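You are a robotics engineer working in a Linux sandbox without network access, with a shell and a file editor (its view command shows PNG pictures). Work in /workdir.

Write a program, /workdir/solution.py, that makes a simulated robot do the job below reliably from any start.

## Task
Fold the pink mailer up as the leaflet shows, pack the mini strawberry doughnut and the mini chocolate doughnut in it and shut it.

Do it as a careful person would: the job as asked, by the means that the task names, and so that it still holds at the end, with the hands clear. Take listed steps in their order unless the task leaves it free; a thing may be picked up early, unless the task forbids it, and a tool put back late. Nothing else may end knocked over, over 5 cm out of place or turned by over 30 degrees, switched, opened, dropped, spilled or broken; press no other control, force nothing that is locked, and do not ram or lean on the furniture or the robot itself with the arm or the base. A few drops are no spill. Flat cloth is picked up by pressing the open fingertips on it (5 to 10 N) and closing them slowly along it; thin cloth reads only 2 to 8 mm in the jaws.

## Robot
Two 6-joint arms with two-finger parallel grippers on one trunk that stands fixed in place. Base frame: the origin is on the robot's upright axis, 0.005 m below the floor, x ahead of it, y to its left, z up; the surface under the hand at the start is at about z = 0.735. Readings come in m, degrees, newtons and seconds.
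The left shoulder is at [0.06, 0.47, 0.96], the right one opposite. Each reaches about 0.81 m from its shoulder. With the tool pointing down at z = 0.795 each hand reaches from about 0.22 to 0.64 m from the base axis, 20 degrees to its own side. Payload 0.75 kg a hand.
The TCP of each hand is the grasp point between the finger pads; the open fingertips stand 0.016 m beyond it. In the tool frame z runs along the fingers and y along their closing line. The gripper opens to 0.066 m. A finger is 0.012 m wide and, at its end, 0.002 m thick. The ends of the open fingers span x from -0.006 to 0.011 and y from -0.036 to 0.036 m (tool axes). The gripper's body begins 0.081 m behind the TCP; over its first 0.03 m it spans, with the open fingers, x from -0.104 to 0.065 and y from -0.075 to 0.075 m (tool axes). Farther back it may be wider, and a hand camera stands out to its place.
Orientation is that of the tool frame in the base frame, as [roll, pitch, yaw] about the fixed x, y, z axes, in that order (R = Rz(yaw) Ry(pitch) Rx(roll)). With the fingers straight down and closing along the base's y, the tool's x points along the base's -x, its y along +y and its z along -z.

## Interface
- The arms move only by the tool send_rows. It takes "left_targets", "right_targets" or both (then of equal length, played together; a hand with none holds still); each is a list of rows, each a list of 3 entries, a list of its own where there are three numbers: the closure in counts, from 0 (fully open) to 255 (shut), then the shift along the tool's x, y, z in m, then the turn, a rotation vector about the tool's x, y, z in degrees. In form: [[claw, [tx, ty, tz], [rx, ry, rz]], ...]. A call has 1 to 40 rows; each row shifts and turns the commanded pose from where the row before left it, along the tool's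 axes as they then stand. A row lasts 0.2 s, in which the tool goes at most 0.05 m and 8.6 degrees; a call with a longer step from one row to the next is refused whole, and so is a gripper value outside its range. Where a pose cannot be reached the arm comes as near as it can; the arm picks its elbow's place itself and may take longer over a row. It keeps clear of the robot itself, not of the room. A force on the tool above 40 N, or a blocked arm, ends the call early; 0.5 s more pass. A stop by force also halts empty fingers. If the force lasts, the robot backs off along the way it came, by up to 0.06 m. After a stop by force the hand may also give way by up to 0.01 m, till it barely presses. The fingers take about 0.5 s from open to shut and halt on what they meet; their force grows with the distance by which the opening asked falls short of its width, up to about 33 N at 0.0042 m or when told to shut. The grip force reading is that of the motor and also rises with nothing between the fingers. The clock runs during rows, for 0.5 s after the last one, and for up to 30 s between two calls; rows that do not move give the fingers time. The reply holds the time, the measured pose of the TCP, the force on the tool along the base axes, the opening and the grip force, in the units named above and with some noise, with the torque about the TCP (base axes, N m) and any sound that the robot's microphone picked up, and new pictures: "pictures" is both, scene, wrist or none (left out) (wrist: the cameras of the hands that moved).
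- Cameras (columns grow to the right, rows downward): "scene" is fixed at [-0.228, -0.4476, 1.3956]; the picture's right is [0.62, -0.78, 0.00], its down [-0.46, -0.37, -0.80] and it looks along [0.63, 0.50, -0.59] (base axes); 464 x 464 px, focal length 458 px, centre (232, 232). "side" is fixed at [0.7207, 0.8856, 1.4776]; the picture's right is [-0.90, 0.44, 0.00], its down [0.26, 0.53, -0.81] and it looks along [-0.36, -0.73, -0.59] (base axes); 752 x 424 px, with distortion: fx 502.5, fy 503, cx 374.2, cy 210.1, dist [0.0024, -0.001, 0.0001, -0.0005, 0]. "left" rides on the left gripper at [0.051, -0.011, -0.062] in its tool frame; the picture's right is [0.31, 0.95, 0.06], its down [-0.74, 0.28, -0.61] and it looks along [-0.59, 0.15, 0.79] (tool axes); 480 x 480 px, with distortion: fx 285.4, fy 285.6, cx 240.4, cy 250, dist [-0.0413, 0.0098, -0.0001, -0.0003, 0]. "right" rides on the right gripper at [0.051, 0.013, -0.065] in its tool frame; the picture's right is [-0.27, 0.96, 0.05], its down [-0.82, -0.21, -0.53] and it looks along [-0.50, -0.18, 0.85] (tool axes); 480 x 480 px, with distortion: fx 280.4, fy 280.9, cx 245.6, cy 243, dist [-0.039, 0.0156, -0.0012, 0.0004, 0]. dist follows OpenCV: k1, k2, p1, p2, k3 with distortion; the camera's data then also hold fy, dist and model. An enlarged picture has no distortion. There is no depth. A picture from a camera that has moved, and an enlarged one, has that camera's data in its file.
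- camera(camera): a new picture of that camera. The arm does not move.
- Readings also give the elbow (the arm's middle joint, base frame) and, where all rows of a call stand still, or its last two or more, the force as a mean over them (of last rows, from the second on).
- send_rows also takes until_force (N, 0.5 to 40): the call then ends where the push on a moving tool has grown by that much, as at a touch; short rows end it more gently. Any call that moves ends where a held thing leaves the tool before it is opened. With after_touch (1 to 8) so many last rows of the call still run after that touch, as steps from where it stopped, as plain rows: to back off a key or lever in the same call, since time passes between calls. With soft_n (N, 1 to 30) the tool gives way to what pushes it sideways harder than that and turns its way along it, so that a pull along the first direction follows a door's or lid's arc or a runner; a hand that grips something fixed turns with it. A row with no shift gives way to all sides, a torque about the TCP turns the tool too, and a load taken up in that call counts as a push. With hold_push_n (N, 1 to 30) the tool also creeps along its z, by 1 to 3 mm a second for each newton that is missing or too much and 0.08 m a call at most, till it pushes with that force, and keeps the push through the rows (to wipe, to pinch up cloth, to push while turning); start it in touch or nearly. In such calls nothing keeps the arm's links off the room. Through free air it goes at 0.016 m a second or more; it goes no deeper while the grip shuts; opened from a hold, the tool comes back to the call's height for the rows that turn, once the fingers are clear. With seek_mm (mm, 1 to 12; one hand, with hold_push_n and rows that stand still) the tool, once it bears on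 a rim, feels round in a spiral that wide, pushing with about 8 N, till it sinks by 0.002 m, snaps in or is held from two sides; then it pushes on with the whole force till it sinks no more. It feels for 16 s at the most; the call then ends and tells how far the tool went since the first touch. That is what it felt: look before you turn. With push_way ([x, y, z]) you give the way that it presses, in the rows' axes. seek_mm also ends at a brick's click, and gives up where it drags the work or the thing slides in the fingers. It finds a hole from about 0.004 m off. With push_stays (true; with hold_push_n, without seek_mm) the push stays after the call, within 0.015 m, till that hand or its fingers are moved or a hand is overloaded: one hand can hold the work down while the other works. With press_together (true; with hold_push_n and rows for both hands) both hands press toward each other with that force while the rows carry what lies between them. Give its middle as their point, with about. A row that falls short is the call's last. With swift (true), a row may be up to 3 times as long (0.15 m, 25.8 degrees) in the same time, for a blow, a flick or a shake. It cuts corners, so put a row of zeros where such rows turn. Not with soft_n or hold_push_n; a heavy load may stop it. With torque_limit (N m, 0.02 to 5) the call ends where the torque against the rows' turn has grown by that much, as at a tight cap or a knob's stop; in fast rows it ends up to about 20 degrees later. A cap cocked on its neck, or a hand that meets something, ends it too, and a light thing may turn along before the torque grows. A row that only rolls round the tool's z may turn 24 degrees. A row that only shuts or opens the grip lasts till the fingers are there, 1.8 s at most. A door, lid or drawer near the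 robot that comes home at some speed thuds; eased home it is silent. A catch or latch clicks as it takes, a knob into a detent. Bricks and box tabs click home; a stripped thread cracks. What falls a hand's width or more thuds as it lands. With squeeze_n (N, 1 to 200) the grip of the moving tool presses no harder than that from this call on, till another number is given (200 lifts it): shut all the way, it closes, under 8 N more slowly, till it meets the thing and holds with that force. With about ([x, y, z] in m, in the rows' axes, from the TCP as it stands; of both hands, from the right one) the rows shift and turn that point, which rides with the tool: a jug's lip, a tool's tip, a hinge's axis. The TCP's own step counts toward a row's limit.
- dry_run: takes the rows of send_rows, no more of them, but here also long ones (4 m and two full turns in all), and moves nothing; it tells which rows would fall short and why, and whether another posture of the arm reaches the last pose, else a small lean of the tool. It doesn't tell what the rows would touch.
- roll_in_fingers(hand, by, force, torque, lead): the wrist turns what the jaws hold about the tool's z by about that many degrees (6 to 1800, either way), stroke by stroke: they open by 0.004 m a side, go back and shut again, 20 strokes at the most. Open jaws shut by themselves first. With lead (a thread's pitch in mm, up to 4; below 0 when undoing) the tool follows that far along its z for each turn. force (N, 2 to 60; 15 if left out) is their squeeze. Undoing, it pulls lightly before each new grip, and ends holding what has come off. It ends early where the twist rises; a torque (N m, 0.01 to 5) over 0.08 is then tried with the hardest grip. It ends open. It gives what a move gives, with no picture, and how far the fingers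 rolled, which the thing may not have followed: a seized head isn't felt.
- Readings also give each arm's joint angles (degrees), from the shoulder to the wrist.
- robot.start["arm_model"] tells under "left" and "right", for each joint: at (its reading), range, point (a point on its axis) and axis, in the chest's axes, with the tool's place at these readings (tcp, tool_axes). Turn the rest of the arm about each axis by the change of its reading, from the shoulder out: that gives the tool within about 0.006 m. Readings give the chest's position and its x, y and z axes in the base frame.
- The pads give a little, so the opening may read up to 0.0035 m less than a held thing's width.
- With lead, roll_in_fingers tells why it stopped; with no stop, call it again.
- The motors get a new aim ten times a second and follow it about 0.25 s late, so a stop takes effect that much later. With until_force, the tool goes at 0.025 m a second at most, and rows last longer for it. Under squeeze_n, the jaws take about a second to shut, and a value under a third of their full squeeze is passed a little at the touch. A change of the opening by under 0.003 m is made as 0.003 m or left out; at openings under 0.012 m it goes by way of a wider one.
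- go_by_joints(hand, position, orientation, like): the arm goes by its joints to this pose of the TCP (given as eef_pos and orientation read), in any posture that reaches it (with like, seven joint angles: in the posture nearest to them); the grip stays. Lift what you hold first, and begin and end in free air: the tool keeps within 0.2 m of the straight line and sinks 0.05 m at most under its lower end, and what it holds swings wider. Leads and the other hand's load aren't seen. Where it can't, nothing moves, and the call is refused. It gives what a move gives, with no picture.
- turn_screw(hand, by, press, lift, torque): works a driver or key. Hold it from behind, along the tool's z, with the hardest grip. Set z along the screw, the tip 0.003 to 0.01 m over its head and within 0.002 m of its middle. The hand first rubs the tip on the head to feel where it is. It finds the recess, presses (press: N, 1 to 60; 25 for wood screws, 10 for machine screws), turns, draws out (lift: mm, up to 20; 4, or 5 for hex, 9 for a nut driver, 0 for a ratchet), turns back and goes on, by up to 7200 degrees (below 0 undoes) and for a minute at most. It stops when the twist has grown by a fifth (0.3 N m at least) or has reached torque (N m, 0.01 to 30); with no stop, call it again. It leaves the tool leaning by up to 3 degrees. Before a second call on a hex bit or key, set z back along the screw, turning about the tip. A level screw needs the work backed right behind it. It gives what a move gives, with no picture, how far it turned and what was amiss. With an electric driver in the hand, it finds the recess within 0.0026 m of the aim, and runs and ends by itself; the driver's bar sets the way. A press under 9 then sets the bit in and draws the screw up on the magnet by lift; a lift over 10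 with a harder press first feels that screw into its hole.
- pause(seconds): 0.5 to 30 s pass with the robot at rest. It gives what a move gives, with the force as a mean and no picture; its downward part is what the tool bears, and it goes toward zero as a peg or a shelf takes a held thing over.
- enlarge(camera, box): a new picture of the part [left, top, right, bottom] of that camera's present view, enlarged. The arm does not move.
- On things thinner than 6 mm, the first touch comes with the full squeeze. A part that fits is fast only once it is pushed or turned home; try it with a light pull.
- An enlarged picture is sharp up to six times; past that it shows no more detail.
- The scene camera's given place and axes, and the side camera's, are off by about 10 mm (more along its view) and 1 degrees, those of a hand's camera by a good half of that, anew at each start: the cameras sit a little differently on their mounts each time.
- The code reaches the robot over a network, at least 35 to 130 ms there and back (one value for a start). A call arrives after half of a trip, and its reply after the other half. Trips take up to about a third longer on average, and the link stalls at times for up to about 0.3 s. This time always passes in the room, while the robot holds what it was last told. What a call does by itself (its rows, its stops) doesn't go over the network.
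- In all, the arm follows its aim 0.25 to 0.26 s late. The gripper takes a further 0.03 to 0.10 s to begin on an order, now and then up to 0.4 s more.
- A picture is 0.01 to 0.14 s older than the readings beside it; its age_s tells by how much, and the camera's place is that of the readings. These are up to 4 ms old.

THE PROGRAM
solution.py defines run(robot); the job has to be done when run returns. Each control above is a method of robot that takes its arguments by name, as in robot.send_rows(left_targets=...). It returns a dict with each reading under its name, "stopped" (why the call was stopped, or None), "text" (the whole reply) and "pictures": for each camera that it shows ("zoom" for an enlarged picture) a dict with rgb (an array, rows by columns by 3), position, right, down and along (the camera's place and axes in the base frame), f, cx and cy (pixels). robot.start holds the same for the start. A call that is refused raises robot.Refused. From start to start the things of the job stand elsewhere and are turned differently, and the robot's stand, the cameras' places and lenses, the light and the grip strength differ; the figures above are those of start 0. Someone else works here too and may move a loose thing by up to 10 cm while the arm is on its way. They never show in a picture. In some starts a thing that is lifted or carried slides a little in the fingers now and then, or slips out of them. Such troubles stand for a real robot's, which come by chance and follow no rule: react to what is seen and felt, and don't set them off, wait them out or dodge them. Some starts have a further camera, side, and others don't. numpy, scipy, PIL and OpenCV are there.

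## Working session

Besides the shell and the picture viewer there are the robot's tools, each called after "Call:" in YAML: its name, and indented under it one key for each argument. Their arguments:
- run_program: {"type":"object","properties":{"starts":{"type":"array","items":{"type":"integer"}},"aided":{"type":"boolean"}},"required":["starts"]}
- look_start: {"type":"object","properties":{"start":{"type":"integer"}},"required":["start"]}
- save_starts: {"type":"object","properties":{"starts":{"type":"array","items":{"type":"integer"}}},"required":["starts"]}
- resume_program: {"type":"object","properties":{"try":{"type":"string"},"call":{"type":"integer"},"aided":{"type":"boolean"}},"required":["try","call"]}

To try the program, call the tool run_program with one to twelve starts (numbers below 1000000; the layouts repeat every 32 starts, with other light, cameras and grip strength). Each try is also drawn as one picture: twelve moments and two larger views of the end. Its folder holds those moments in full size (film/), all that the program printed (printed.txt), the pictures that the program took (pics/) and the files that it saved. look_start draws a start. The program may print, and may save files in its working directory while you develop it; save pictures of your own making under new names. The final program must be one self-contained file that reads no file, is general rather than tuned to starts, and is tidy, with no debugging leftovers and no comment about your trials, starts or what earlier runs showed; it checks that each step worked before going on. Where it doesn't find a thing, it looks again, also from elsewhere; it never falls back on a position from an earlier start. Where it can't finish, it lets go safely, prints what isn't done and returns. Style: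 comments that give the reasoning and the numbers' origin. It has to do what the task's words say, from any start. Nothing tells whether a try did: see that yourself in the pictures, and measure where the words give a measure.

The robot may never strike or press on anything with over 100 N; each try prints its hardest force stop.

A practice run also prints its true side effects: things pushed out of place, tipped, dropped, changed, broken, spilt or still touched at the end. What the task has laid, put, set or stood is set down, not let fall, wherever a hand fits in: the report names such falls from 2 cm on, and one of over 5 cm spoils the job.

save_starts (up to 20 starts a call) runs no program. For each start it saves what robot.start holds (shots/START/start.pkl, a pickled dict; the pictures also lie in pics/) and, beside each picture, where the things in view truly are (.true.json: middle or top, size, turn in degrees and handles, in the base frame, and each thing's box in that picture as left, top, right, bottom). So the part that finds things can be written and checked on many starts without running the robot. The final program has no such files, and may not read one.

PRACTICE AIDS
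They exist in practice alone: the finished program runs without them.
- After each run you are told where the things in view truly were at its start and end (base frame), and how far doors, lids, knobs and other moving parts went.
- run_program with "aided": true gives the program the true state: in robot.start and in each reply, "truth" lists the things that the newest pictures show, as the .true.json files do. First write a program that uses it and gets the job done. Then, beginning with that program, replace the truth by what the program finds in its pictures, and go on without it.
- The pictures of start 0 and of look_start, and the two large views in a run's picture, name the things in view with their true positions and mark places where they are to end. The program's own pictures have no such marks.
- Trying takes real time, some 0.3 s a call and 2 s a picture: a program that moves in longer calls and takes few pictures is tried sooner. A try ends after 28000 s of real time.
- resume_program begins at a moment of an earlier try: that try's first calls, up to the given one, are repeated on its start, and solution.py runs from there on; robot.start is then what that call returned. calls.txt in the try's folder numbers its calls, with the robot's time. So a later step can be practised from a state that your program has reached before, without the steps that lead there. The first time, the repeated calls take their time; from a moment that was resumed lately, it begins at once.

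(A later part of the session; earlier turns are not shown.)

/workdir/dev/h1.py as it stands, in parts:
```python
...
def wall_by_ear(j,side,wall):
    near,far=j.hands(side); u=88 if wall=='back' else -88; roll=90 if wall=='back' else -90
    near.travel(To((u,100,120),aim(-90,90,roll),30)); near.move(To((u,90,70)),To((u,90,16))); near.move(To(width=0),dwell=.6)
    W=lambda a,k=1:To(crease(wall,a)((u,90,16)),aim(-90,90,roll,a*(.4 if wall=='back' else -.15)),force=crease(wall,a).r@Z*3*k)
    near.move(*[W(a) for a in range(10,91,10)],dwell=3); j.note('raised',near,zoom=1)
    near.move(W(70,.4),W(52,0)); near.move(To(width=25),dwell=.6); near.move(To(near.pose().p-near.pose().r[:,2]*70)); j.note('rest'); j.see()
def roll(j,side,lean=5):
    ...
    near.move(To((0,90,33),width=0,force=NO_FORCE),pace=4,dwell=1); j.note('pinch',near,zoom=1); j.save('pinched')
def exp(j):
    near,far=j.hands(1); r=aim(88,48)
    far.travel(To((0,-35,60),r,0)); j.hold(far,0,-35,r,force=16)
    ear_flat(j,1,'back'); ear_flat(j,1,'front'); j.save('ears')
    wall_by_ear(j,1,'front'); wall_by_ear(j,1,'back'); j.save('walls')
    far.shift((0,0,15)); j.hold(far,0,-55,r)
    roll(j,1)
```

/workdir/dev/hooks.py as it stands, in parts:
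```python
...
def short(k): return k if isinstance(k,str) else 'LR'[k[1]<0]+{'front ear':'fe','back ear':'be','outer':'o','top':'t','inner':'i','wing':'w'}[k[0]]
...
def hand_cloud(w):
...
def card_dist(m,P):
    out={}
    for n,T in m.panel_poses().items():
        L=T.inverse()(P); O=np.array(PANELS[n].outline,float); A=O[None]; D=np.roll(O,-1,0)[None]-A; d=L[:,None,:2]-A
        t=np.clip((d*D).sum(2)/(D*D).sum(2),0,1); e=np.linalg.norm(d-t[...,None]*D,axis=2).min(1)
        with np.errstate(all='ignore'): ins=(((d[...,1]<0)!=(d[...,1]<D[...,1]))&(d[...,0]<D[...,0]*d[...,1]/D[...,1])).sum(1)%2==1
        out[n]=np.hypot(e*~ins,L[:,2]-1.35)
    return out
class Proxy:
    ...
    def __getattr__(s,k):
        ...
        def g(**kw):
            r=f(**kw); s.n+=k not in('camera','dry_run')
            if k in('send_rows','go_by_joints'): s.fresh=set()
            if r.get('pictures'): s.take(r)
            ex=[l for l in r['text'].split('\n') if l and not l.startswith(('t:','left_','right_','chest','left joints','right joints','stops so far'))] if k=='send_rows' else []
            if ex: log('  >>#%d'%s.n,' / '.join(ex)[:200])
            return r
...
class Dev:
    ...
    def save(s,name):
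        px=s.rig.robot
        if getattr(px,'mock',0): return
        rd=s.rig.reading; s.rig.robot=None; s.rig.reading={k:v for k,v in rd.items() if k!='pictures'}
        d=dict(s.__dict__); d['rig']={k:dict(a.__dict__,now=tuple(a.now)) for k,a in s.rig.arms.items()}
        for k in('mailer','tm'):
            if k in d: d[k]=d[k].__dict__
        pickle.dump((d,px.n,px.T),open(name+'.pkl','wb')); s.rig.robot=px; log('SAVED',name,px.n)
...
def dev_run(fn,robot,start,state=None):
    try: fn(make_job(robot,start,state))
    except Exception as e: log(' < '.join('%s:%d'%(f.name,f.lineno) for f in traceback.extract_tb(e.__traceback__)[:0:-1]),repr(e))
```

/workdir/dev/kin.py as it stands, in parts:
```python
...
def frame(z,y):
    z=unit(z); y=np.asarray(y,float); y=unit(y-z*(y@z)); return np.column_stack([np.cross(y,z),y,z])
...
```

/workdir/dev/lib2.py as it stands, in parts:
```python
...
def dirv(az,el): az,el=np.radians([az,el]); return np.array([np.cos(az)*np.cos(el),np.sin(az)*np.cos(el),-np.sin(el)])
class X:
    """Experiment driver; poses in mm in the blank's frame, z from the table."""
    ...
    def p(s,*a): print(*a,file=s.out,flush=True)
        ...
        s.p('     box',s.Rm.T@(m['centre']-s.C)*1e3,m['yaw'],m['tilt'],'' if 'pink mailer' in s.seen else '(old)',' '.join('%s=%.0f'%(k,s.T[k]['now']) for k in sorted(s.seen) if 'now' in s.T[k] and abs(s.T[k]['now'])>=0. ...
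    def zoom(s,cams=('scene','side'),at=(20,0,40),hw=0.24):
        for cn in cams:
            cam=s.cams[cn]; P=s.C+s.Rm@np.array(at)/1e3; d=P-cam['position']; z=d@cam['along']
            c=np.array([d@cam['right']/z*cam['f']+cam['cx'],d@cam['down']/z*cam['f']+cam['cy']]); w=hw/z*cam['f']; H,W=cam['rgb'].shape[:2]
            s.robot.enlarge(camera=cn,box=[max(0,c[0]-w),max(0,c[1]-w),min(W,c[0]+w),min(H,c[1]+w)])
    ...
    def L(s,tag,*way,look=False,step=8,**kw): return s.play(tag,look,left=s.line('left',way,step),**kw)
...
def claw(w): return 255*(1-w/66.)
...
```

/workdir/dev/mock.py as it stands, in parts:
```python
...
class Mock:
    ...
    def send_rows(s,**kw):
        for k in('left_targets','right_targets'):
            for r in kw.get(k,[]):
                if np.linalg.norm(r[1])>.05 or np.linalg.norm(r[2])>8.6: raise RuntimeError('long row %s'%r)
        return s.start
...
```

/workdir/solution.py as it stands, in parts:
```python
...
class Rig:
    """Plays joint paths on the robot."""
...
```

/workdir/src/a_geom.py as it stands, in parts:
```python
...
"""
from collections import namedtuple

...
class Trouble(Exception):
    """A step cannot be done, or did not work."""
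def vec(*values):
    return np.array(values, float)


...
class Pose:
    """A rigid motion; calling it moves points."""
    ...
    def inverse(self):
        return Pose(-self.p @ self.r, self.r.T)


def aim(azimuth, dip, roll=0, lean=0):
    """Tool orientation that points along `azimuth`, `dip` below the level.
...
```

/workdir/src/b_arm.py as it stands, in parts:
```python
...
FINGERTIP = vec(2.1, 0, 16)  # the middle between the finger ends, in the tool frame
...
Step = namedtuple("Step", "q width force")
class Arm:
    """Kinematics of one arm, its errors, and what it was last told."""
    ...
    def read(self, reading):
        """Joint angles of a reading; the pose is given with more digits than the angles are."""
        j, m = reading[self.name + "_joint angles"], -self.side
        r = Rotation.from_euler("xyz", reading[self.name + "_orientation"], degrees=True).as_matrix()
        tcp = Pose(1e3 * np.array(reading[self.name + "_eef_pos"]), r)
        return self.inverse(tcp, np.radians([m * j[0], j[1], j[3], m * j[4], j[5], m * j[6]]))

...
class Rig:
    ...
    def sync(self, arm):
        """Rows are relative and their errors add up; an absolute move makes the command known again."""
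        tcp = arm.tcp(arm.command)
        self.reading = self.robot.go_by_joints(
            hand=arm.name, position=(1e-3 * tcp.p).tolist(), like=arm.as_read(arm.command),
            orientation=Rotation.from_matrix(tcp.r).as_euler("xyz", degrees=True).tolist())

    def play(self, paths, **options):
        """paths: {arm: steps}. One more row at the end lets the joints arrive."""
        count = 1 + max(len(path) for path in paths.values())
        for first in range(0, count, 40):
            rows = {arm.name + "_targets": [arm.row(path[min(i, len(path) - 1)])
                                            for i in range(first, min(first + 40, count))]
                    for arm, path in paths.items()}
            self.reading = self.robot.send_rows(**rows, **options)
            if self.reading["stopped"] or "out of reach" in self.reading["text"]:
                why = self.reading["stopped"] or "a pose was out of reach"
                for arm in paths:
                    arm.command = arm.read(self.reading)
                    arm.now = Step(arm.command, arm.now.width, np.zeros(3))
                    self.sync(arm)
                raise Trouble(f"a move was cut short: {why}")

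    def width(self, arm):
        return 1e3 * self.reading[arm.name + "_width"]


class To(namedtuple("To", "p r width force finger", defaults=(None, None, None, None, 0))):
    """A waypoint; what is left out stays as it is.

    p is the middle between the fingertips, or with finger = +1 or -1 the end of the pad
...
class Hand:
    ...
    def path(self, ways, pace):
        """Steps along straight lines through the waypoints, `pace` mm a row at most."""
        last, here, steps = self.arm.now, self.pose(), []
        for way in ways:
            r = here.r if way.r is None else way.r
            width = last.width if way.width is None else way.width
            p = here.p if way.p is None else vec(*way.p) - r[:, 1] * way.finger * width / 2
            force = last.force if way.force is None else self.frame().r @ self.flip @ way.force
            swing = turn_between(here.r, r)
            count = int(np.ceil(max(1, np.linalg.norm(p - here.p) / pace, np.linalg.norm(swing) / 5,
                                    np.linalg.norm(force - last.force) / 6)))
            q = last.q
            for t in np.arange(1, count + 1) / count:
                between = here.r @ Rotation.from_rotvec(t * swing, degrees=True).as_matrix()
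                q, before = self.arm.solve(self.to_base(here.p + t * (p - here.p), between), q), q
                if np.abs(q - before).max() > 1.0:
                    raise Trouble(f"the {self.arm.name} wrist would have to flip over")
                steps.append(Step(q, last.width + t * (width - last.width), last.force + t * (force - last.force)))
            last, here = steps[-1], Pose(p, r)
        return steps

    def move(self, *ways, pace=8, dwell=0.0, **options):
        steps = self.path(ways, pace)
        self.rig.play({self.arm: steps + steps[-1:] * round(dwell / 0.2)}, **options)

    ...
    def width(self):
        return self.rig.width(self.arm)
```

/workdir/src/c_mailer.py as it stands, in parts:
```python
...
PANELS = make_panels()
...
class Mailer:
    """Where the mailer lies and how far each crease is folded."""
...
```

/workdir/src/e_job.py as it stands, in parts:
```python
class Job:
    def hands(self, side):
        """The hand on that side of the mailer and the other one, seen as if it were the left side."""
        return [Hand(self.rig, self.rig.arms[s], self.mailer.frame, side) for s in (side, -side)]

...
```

```bash
cd /workdir; dev/last 4 400
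```

```text
/workdir/runs/037_start12
lift#10 [81 103 34] e[1 4 -3] w31.1 | (350.5 -19.0 4.4) Lbe=48
rest#11 | (350.4 -18.9 4.5) Lbe=21
up#13 [80 78 34] e[-0 -2 1] w30.2 | (350.6 -19.0 4.4) Lbe=88
over#14 [80 46 20] e[0 -0 1] w30.0 | (350.6 -19.1 4.4) Lbe=152
rest#15 | (350.6 -19.1 4.4) Lbe=88
lift#19 [-72 104 33] e[0 5 -3] w31.1 | (350.6 -19.1 4.5) Lfe=47
rest#20 | (350.6 -19.1 4.5) Lfe=20
up#22 [-72 79 34] e[0 -1 0] w30.2 | (350.6 -19.1 4.5) Lfe=86
over#23 [-72 45 19] e[0 -1 0] w30.2 | (350.6 -19.1 4.5) Lfe=153
rest#24 | (350.6 -19.1 4.5) Lfe=89
SAVED ears 24
raised#29 [-36 98 34] e[-4 8 -8] w3.6 | (373.8 -25.5 -8.2) tilt2 front=18 back=3 Lfe=87 Rbe=2 Ro=2
rest#34 | (361.5 -22.0 -0.9) front=5 back=-0
raised#39 [45 104 36] e[12 14 -6] w2.5 | (347.9 -17.7 7.0) back=36 Ro=0
rest#44 | (352.8 -19.8 4.2) back=13
SAVED walls 44
lift#51 [24 164 70] e[-1 2 -2] w66.1 | (353.6 -19.4 4.2) Lt=9 Li=60
rest#52 | (353.6 -19.4 4.2) Lt=-0 Li=28
up#54 [3 151 75] e[0 1 -2] w65.5 | (353.7 -19.3 4.2) Lo=29 Lt=5 Li=36
up#55 [3 87 72] e[1 3 -1] w66.1 | (353.7 -19.4 4.2) Lo=73 Lt=-6 Li=24
 >>#56 stopped in row 4 (left hand): the held thing left the tool; the commanded pose is now the measured one
play:214 < checked:522 < move:275 < roll:555 < exp:566 Trouble('a move was cut short: stopped in row 4 (left hand): the held thing left the tool; the commanded pose is now the measured one')
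```

View /workdir/pics/m.png

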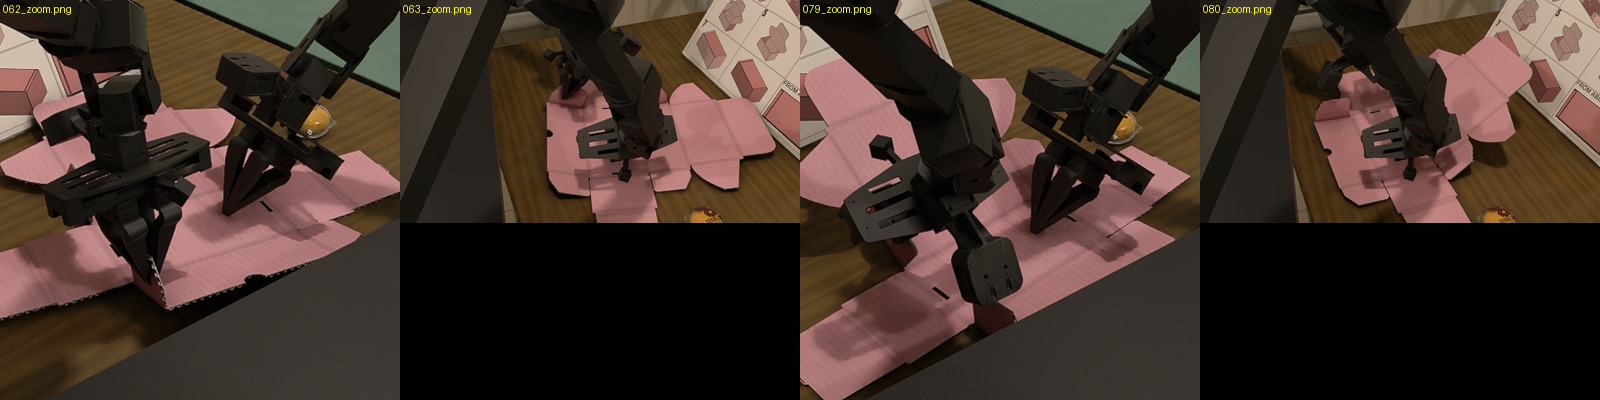

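```bash
cd /workdir; python3 - <<'E'
s=open('src/b_arm.py').read()
a=s.index('    def play(self, paths'); b=s.index('    def width(self, arm)')
s=s[:a]+'''    def play(self, paths, **options):
        """paths: {arm: steps}. One more row at the end lets the joints arrive."""
        done, count = 0, 1 + max(len(path) for path in paths.values())
        while done < count:
            batch = range(done, min(done + 40, count))
            rows = {arm.name + "_targets": [arm.row(path[min(i, len(path) - 1)]) for i in batch]
                    for arm, path in paths.items()}
            self.reading = self.robot.send_rows(**rows, **options)
            text, stopped = self.reading["text"], self.reading["stopped"]
            if not stopped and "out of reach" not in text:
                done = batch.stop
                continue
            for arm in paths:
                arm.command = arm.read(self.reading)
                arm.now = Step(arm.command, arm.now.width, np.zeros(3))
                self.sync(arm)
            # Card that brushes both fingers counts as held, so it may "leave the tool" harmlessly.
            row = re.search(r"stopped in row (\\d+).*left the tool", text)
            if not row:
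                raise Trouble(f"a move was cut short: {stopped or 'out of reach'}")
            done += int(row.group(1))

'''+s[b:]
s=s.replace('''np.linalg.norm(force - last.force) / 6)))''','''np.linalg.norm(force - last.force) / 6,
                                    abs(way.finger * (width - last.width)) / 6)))''')
open('src/b_arm.py','w').write(s)
s=open('src/a_geom.py').read().replace("from collections","import re\nfrom collections"); open('src/a_geom.py','w').write(s)
s=open('dev/h1.py').read()
s=s.replace("(u,90,16)","(u,90,27)").replace("near.move(To(width=0),dwell=.6)","near.move(To(width=0),dwell=1.6,squeeze_n=7)").replace("u=88 if wall=='back' else -88","u=92 if wall=='back' else -92")
s=s.replace("def exp(j):","def exp0(j):").replace("j.save('ears')\n","j.save('ears')\ndef exp(j):\n    near,far=j.hands(1); r=aim(88,48)\n").replace("near.move(To(width=25),dwell=.6)","near.move(To(width=25),dwell=.6,squeeze_n=200)")
open('dev/h1.py','w').write(s)
E
sed -n '23,26p' runs/037_start12/calls.txt;  (cat dev/h1.py; echo "def run(robot): dev_run(exp,robot,12,'037_start12/ears')") | dev/mk
```

```text
23 44.5 s send_rows
24 44.6 s camera
25 44.8 s camera
26 47.0 s send_rows
```

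Call:
resume_program:
  try: "037_start12"
  call: 24
  aided: true

```text
start 12: the program ran to its end; ended at 151 s after 66 calls; force stops 0; side effects: gift is still touched; gift left side is still touched; gift left inner is still touched; picture: runs/038_start12/film.png
truly, at the start (base frame, m): pink mailer middle [0.35, -0.019, 0.722], turned -85.0 degrees; mini strawberry doughnut middle [0.432, 0.297, 0.735], turned 90.0 degrees; pink mailer inside top [0.354, -0.019, 0.723], turned -85.0 degrees; mini chocolate doughnut middle [0.451, -0.253, 0.735], turned 1.0 degrees; pink mailer right outer wall middle [0.36, -0.148, 0.722], turned to -0.0 degrees (shut 90.0, open 0.0); pink mailer right front ear middle [0.278, -0.136, 0.722], turned to -0.0 degrees (shut 90.0, open 0.0); pink mailer right wall top middle [0.363, -0.186, 0.722], turned to -0.0 degrees (shut 90.0, open 0.0); pink mailer right inner wall middle [0.366, -0.224, 0.722], turned to -0.0 degrees (shut 90.0, open 0.0); pink mailer left inner wall middle [0.333, 0.186, 0.722], turned to -0.0 degrees (shut 90.0, open 0.0); pink mailer left wall top middle [0.336, 0.148, 0.722], turned to -0.0 degrees (shut 90.0, open 0.0); pink mailer right back ear middle [0.44, -0.123, 0.722], turned to 0.0 degrees (shut 90.0, open 0.0); pink mailer left outer wall middle [0.339, 0.11, 0.722], turned to -0.0 degrees (shut 90.0, open 0.0); pink mailer front wall middle [0.267, -0.026, 0.722], turned to -0.0 degrees (shut 90.0, open 0.0); pink mailer left front ear middle [0.26, 0.085, 0.722], turned to -0.0 degrees (shut 90.0, open 0.0); pink mailer left back ear middle [0.422, 0.098, 0.722], turned to 0.0 degrees (shut 90.0, open 0.0); pink mailer back wall middle [0.433, -0.012, 0.722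], turned to -0.0 degrees (shut 90.0, open 0.0)
truly, at the end (base frame, m): pink mailer middle [0.349, -0.018, 0.722], turned -84.0 degrees; mini strawberry doughnut middle [0.432, 0.297, 0.735], turned 90.0 degrees; pink mailer inside top [0.353, -0.018, 0.723], turned -84.0 degrees; mini chocolate doughnut middle [0.451, -0.253, 0.735], turned 1.0 degrees; pink mailer left inner wall middle [0.339, 0.068, 0.765], turned to 154.2 degrees (shut 90.0, open 0.0); pink mailer left outer wall middle [0.339, 0.074, 0.758], turned to 90.5 degrees (shut 90.0, open 0.0); pink mailer left wall top middle [0.339, 0.073, 0.796], turned to 19.0 degrees (shut 90.0, open 0.0); pink mailer right outer wall middle [0.363, -0.146, 0.722], turned to 0.2 degrees (shut 90.0, open 0.0); pink mailer left back ear middle [0.405, 0.079, 0.757], turned to 89.8 degrees (shut 90.0, open 0.0); pink mailer right back ear middle [0.438, -0.12, 0.739], turned to 0.0 degrees (shut 90.0, open 0.0); pink mailer right front ear middle [0.28, -0.137, 0.722], turned to 0.2 degrees (shut 90.0, open 0.0); pink mailer left front ear middle [0.256, 0.083, 0.722], turned to 0.0 degrees (shut 90.0, open 0.0); pink mailer back wall middle [0.427, -0.009, 0.74], turned to 29.7 degrees (shut 90.0, open 0.0); pink mailer right wall top middle [0.367, -0.185, 0.722], turned to -0.0 degrees (shut 90.0, open 0.0); pink mailer front wall middle [0.267, -0.027, 0.722], turned to 0.0 degrees (shut 90.0, open 0.0); pink mailer right inner wall middle [0.371, -0.223, 0.722], turned to -0.0 degrees (shut 90.0, open 0.0)
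truly, parts that move: pink mailer right outer wall turns from 90 (shut) to 0 (open) degrees: -0 at the start, -0 to 0.2 on the way, 0.2 at the end; pink mailer right front ear turns from 90 (shut) to 0 (open) degrees: -0 at the start, -0 to 0.2 on the way, 0.2 at the end; pink mailer right wall top turns from 90 (shut) to 0 (open) degrees: -0 at the start, -0 to -0 on the way, -0 at the end; pink mailer right inner wall turns from 90 (shut) to 0 (open) degrees: -0 at the start, -0 to -0 on the way, -0 at the end; pink mailer left inner wall turns from 90 (shut) to 0 (open) degrees: -0 at the start, -0 to 154.2 on the way, 154.2 at the end; pink mailer left wall top turns from 90 (shut) to 0 (open) degrees: -0 at the start, -0.6 to 19 on the way, 19 at the end; pink mailer right back ear turns from 90 (shut) to 0 (open) degrees: 0 at the start, 0 to 0 on the way, 0 at the end; pink mailer left outer wall turns from 90 (shut) to 0 (open) degrees: -0 at the start, -0 to 90.5 on the way, 90.5 at the end
```

```bash
cd /workdir; dev/last 4 400
```

```text
/workdir/runs/038_start12
raised#29 [-13 92 45] e[9 2 -1] w0.6 | (350.6 -19.0 4.5) Lfe=0
rest#34 | (350.6 -19.1 4.4) 
raised#39 [28 94 49] e[7 4 3] w2.5 | (345.0 -17.6 8.0) back=68 Lbe=90
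rest#44 | (348.0 -18.6 6.3) back=30 Lbe=88
SAVED walls 44
lift#51 [24 163 70] e[-1 2 -2] w65.8 | (348.9 -18.0 6.2) Lt=11 Li=59
rest#52 | (349.0 -18.0 6.3) Lt=-1 Li=27
up#54 [3 149 76] e[0 -0 -0] w65.8 | (349.0 -17.9 6.3) Lo=43 Lt=11 Li=54
up#55 [3 85 72] e[1 0 -1] w65.8 | (349.0 -17.9 6.3) Lo=79 Lt=12 Li=67
up#56 [3 76 53] e[1 2 -2] w65.8 | (349.0 -18.0 6.3) Lo=84 Li=89
up#59 [1 79 43] e[1 2 -2] w41.2 | (349.0 -18.0 6.3) Lo=86 Lt=9 Li=123
up#60 [2 85 37] e[2 3 -2] w29.7 | (349.1 -17.9 6.2) Lo=82 Li=141
up#61 [3 90 35] e[3 2 -0] w19.9 | (349.0 -17.9 6.3) Lo=84 Li=154
SAVED rolled 61
pinch#62 [3 90 35] e[3 -0 2] w9.2 | (349.0 -17.9 6.3) Lbe=90 Lo=90 Lt=19
SAVED pinched 64
```

```bash
cd /workdir; sed -i "s/s.n+=k not in('camera','dry_run')/s.n+=1/" dev/hooks.py
(cat dev/kin.py dev/lib2.py dev/e1.py; cat <<'E'
def run(robot):
  x=X(robot,12,'035_start12/pinch.pkl'); Re=lambda el:frame(dirv(-90,el),[0,1,0])
  try:
    x.L('loose',((0,83,28),None,claw(26)),rest=3,look=1)
    x.L('deep',((0,79,16),Re(105),claw(34)),step=3,look=2)
    x.L('close',((0,83,15),None,claw(24)),step=1,rest=3,look=1)
    x.L('close',((0,87,14),None,claw(18)),step=1,rest=3,look=1)
    x.L('close',((0,90,14),None,claw(13)),step=1,rest=3,look=2)
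    x.L('close',((0,90,14),Re(95),claw(9)),step=1,rest=3,look=2)
    x.L('open',(None,None,claw(16),O),rest=4,look=1)
    x.L('open',(None,None,claw(40),O),rest=4,look=1)
    x.L('out',((0,90,110),),look=2)
  except Exception as e: x.p(repr(e))
E
) > solution.py; sed -i "s/def zoom(s,cams=('scene','side'),at=(20,0,40),hw=0.24)/def zoom(s,cams=('scene',),at=(0,90,40),hw=0.08)/" solution.py
```

```text
(no output)
```

Call:
resume_program:
  try: "035_start12"
  call: 34
  aided: true

```text
start 12: the program ran to its end; ended at 107 s after 15 calls; force stops 0; side effects: none; picture: runs/039_start12/film.png
truly, at the start (base frame, m): pink mailer middle [0.35, -0.019, 0.722], turned -85.0 degrees; mini strawberry doughnut middle [0.432, 0.297, 0.735], turned 90.0 degrees; pink mailer inside top [0.354, -0.019, 0.723], turned -85.0 degrees; mini chocolate doughnut middle [0.451, -0.253, 0.735], turned 1.0 degrees; pink mailer right outer wall middle [0.36, -0.148, 0.722], turned to -0.0 degrees (shut 90.0, open 0.0); pink mailer right front ear middle [0.278, -0.136, 0.722], turned to -0.0 degrees (shut 90.0, open 0.0); pink mailer right wall top middle [0.363, -0.186, 0.722], turned to -0.0 degrees (shut 90.0, open 0.0); pink mailer right inner wall middle [0.366, -0.224, 0.722], turned to -0.0 degrees (shut 90.0, open 0.0); pink mailer left inner wall middle [0.333, 0.186, 0.722], turned to -0.0 degrees (shut 90.0, open 0.0); pink mailer left wall top middle [0.336, 0.148, 0.722], turned to -0.0 degrees (shut 90.0, open 0.0); pink mailer right back ear middle [0.44, -0.123, 0.722], turned to 0.0 degrees (shut 90.0, open 0.0); pink mailer left outer wall middle [0.339, 0.11, 0.722], turned to -0.0 degrees (shut 90.0, open 0.0); pink mailer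 front wall middle [0.267, -0.026, 0.722], turned to -0.0 degrees (shut 90.0, open 0.0); pink mailer left front ear middle [0.26, 0.085, 0.722], turned to -0.0 degrees (shut 90.0, open 0.0); pink mailer left back ear middle [0.422, 0.098, 0.722], turned to 0.0 degrees (shut 90.0, open 0.0); pink mailer back wall middle [0.433, -0.012, 0.722], turned to -0.0 degrees (shut 90.0, open 0.0)
truly, at the end (base frame, m): pink mailer middle [0.353, -0.033, 0.722], turned -84.0 degrees; mini strawberry doughnut middle [0.432, 0.297, 0.735], turned 90.0 degrees; pink mailer inside top [0.357, -0.032, 0.723], turned -84.0 degrees; mini chocolate doughnut middle [0.451, -0.253, 0.735], turned 1.0 degrees; pink mailer left inner wall middle [0.344, 0.063, 0.785], turned to 67.2 degrees (shut 90.0, open 0.0); pink mailer right outer wall middle [0.366, -0.161, 0.722], turned to 0.4 degrees (shut 90.0, open 0.0); pink mailer left wall top middle [0.34, 0.099, 0.784], turned to 60.1 degrees (shut 90.0, open 0.0); pink mailer right back ear middle [0.445, -0.135, 0.722], turned to 1.3 degrees (shut 90.0, open 0.0); pink mailer back wall middle [0.436, -0.024, 0.722], turned to -0.0 degrees (shut 90.0, open 0.0); pink mailer right front ear middle [0.283, -0.151, 0.722], turned to 1.3 degrees (shut 90.0, open 0.0); pink mailer front wall middle [0.271, -0.041, 0.722], turned to 0.0 degrees (shut 90.0, open 0.0); pink mailer left outer wall middle [0.342, 0.08, 0.751], turned to 55.6 degrees (shut 90.0, open 0.0); pink mailer right wall top middle [0.369, -0.2, 0.722], turned to 0.0 degrees (shut 90.0, open 0.0); pink mailer right inner wall middle [0.373, -0.237, 0.723], turned to 0.0 degrees (shut 90.0, open 0.0); pink mailer left back ear middle [0.423, 0.086, 0.722], turned to 0.0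 degrees (shut 90.0, open 0.0); pink mailer left front ear middle [0.261, 0.07, 0.722], turned to 0.0 degrees (shut 90.0, open 0.0)
truly, parts that move: pink mailer right outer wall turns from 90 (shut) to 0 (open) degrees: -0 at the start, -0 to 1.1 on the way, 0.4 at the end; pink mailer right front ear turns from 90 (shut) to 0 (open) degrees: -0 at the start, -0 to 1.4 on the way, 1.3 at the end; pink mailer right wall top turns from 90 (shut) to 0 (open) degrees: -0 at the start, -0 to -0 on the way, 0 at the end; pink mailer right inner wall turns from 90 (shut) to 0 (open) degrees: -0 at the start, -0 to -0 on the way, 0 at the end; pink mailer left inner wall turns from 90 (shut) to 0 (open) degrees: -0 at the start, -0 to 116.6 on the way, 67.2 at the end; pink mailer left wall top turns from 90 (shut) to 0 (open) degrees: -0 at the start, -0 to 105 on the way, 60.1 at the end; pink mailer right back ear turns from 90 (shut) to 0 (open) degrees: 0 at the start, 0 to 1.4 on the way, 1.3 at the end; pink mailer left outer wall turns from 90 (shut) to 0 (open) degrees: -0 at the start, -0 to 97.3 on the way, 55.6 at the end
```

```bash
cd /workdir; dev/last 4 450 | sed -e ':a;N;$!ba;s/\n *box/ | box/g'
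```

```text
/workdir/runs/039_start12
loose #2 l at[1 83 28] e[1.4 0.2 -0.5] w24.1 | box [2.7 -3.3 1.5] -86.0 0 Lin=58 Lout=85 Ltop=105
deep #3 l at[2 79 20] e[1.6 -0.1 3.8] w34.4 | box [2.7 -3.3 1.5] -86.0 0 Lin=76 Lout=93 Ltop=85
close #7 l at[2 79 20] e[1.6 -4.1 5] w24.1 | box [2.7 -3.3 1.5] -86.0 0 Lin=106 Lout=97 Ltop=60
 >> ['stopped in row 6 (left hand): the held thing left the tool; the commanded pose is now the measured one']
close #8 l at[2 82 20] e[0 0 0] w16.5 | box [2.7 -3.3 1.5] -86.0 0 Lin=117 Lout=97 Ltop=56
 >> ['heard: click', 'stopped in row 11 (left hand): the held thing left the tool; the commanded pose is now the measured one']
close #9 l at[5 84 26] e[0 0 0] w13.2 | box [3.6 -4.3 3.5] -87.0 1 Lin=104 Lout=95 Ltop=75 Rbe=1 Rfe=1 Rout=1
close #11 l at[4 83 26] e[3.7 -6.6 12] w8.4 | box [2.4 -7.2 1.5] -85.0 0 Lin=104 Lout=90 Ltop=77 Rbe=1 Rfe=1
open #13 l at[3 84 25] e[3.5 -6.1 10.9] w16.2 | box [2.2 -9.2 1.5] -85.0 0 Lin=100 Lout=83 Ltop=77 Rbe=1 Rfe=1
open #14 l at[3 84 25] e[3.5 -6.1 11] w40.3 | box [2.1 -10.2 1.5] -85.0 0 Lin=89 Lout=73 Ltop=74 Rbe=1 Rfe=1
out #15 l at[2 87 120] e[2.3 -3.3 10.3] w40.3 | box [0.8 -14.1 1.5] -84.0 0 Lin=67 Lout=56 Ltop=60 Rbe=1 Rfe=1
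```

```bash
cd /workdir
cat > dev/q.py <<'E'
import sys,glob
for f in sorted(glob.glob('/workdir/src/[a-y]_*.py'))+['/workdir/dev/hooks.py']: exec(open(f).read())
_st=pickle.load(open('/workdir/shots/12/start.pkl','rb')); ARMS={1:Arm('left',_st),-1:Arm('right',_st)}
SN={short(k):k for k in PANELS}
def M(**a):
    m=Mailer((0,0,0),0)
    for k,v in a.items():
        for n in ([k] if k in SN else ['L'+k,'R'+k]): m.angles[SN[n]]=v
    return m
def Q(p,r,m,w=0,side=1,finger=0,skip=22,xc=350,tag='',n=4):
    p=vec(*p)-r[:,1]*finger*w/2; P,N=hand_cloud(w); k=P[:,2]<-skip; W=Pose(p,r)(P[k]); N=N[k]
    D={short(n):d for n,d in card_dist(m,W).items()}; D['table']=W[:,2]; D['plat']=np.maximum(W[:,0]+xc-168,W[:,2]-113)
    a=ARMS[side]; q=a.inverse(Pose(p+(xc,0,720),r)*Pose(-FINGERTIP))
    print(tag,p.round(),np.degrees(q).round(),' '.join('%s/%s:%.0f'%(n,N[d.argmin()],d.min()) for n,d in sorted(D.items(),key=lambda x:x[1].min())[:n]))
E
python3 - <<'E'
exec(open('/workdir/dev/q.py').read())
for b in(100,108,115):
  for a in((35,60,-20),(35,50,-20),(30,45,-15),(45,45,-30)):
    Q((-28,20,5),aim(*a),M(back=b),side=-1,tag=(b,a),skip=40,n=3)
E
```

```text
(100, (35, 60, -20)) [-28.  20.   5.] [ 68.  45.  91. -42.  24.  49.] lid/rail:23 flap/brk:24 front/fing46:32
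(100, (35, 50, -20)) [-28.  20.   5.] [ 70.  45.  97. -82.  22.  90.] plat/body:15 front/cam:18 table/cam:19
(100, (30, 45, -15)) [-28.  20.   5.] [ 73.  47.  97. -91.  29. 109.] plat/body:2 front/cam:9 table/cam:10
(100, (45, 45, -30)) [-28.  20.   5.] [  68.   45.  103. -122.   19.  110.] front/cam:9 table/cam:11 plat/body:13
(108, (35, 60, -20)) [-28.  20.   5.] [ 68.  45.  91. -42.  24.  49.] lid/brk:1 flap/brk:2 Lw/brk:25
(108, (35, 50, -20)) [-28.  20.   5.] [ 70.  45.  97. -82.  22.  90.] plat/body:15 front/cam:18 table/cam:19
(108, (30, 45, -15)) [-28.  20.   5.] [ 73.  47.  97. -91.  29. 109.] plat/body:2 front/cam:9 table/cam:10
(108, (45, 45, -30)) [-28.  20.   5.] [  68.   45.  103. -122.   19.  110.] front/cam:9 table/cam:11 plat/body:13
(115, (35, 60, -20)) [-28.  20.   5.] [ 68.  45.  91. -42.  24.  49.] lid/brk:0 flap/brk:0 Lw/brk:15
(115, (35, 50, -20)) [-28.  20.   5.] [ 70.  45.  97. -82.  22.  90.] flap/brk:1 lid/rail:7 plat/body:15
(115, (30, 45, -15)) [-28.  20.   5.] [ 73.  47.  97. -91.  29. 109.] plat/body:2 flap/brk:4 front/cam:9
(115, (45, 45, -30)) [-28.  20.   5.] [  68.   45.  103. -122.   19.  110.] lid/rail:3 front/cam:9 table/cam:11
```

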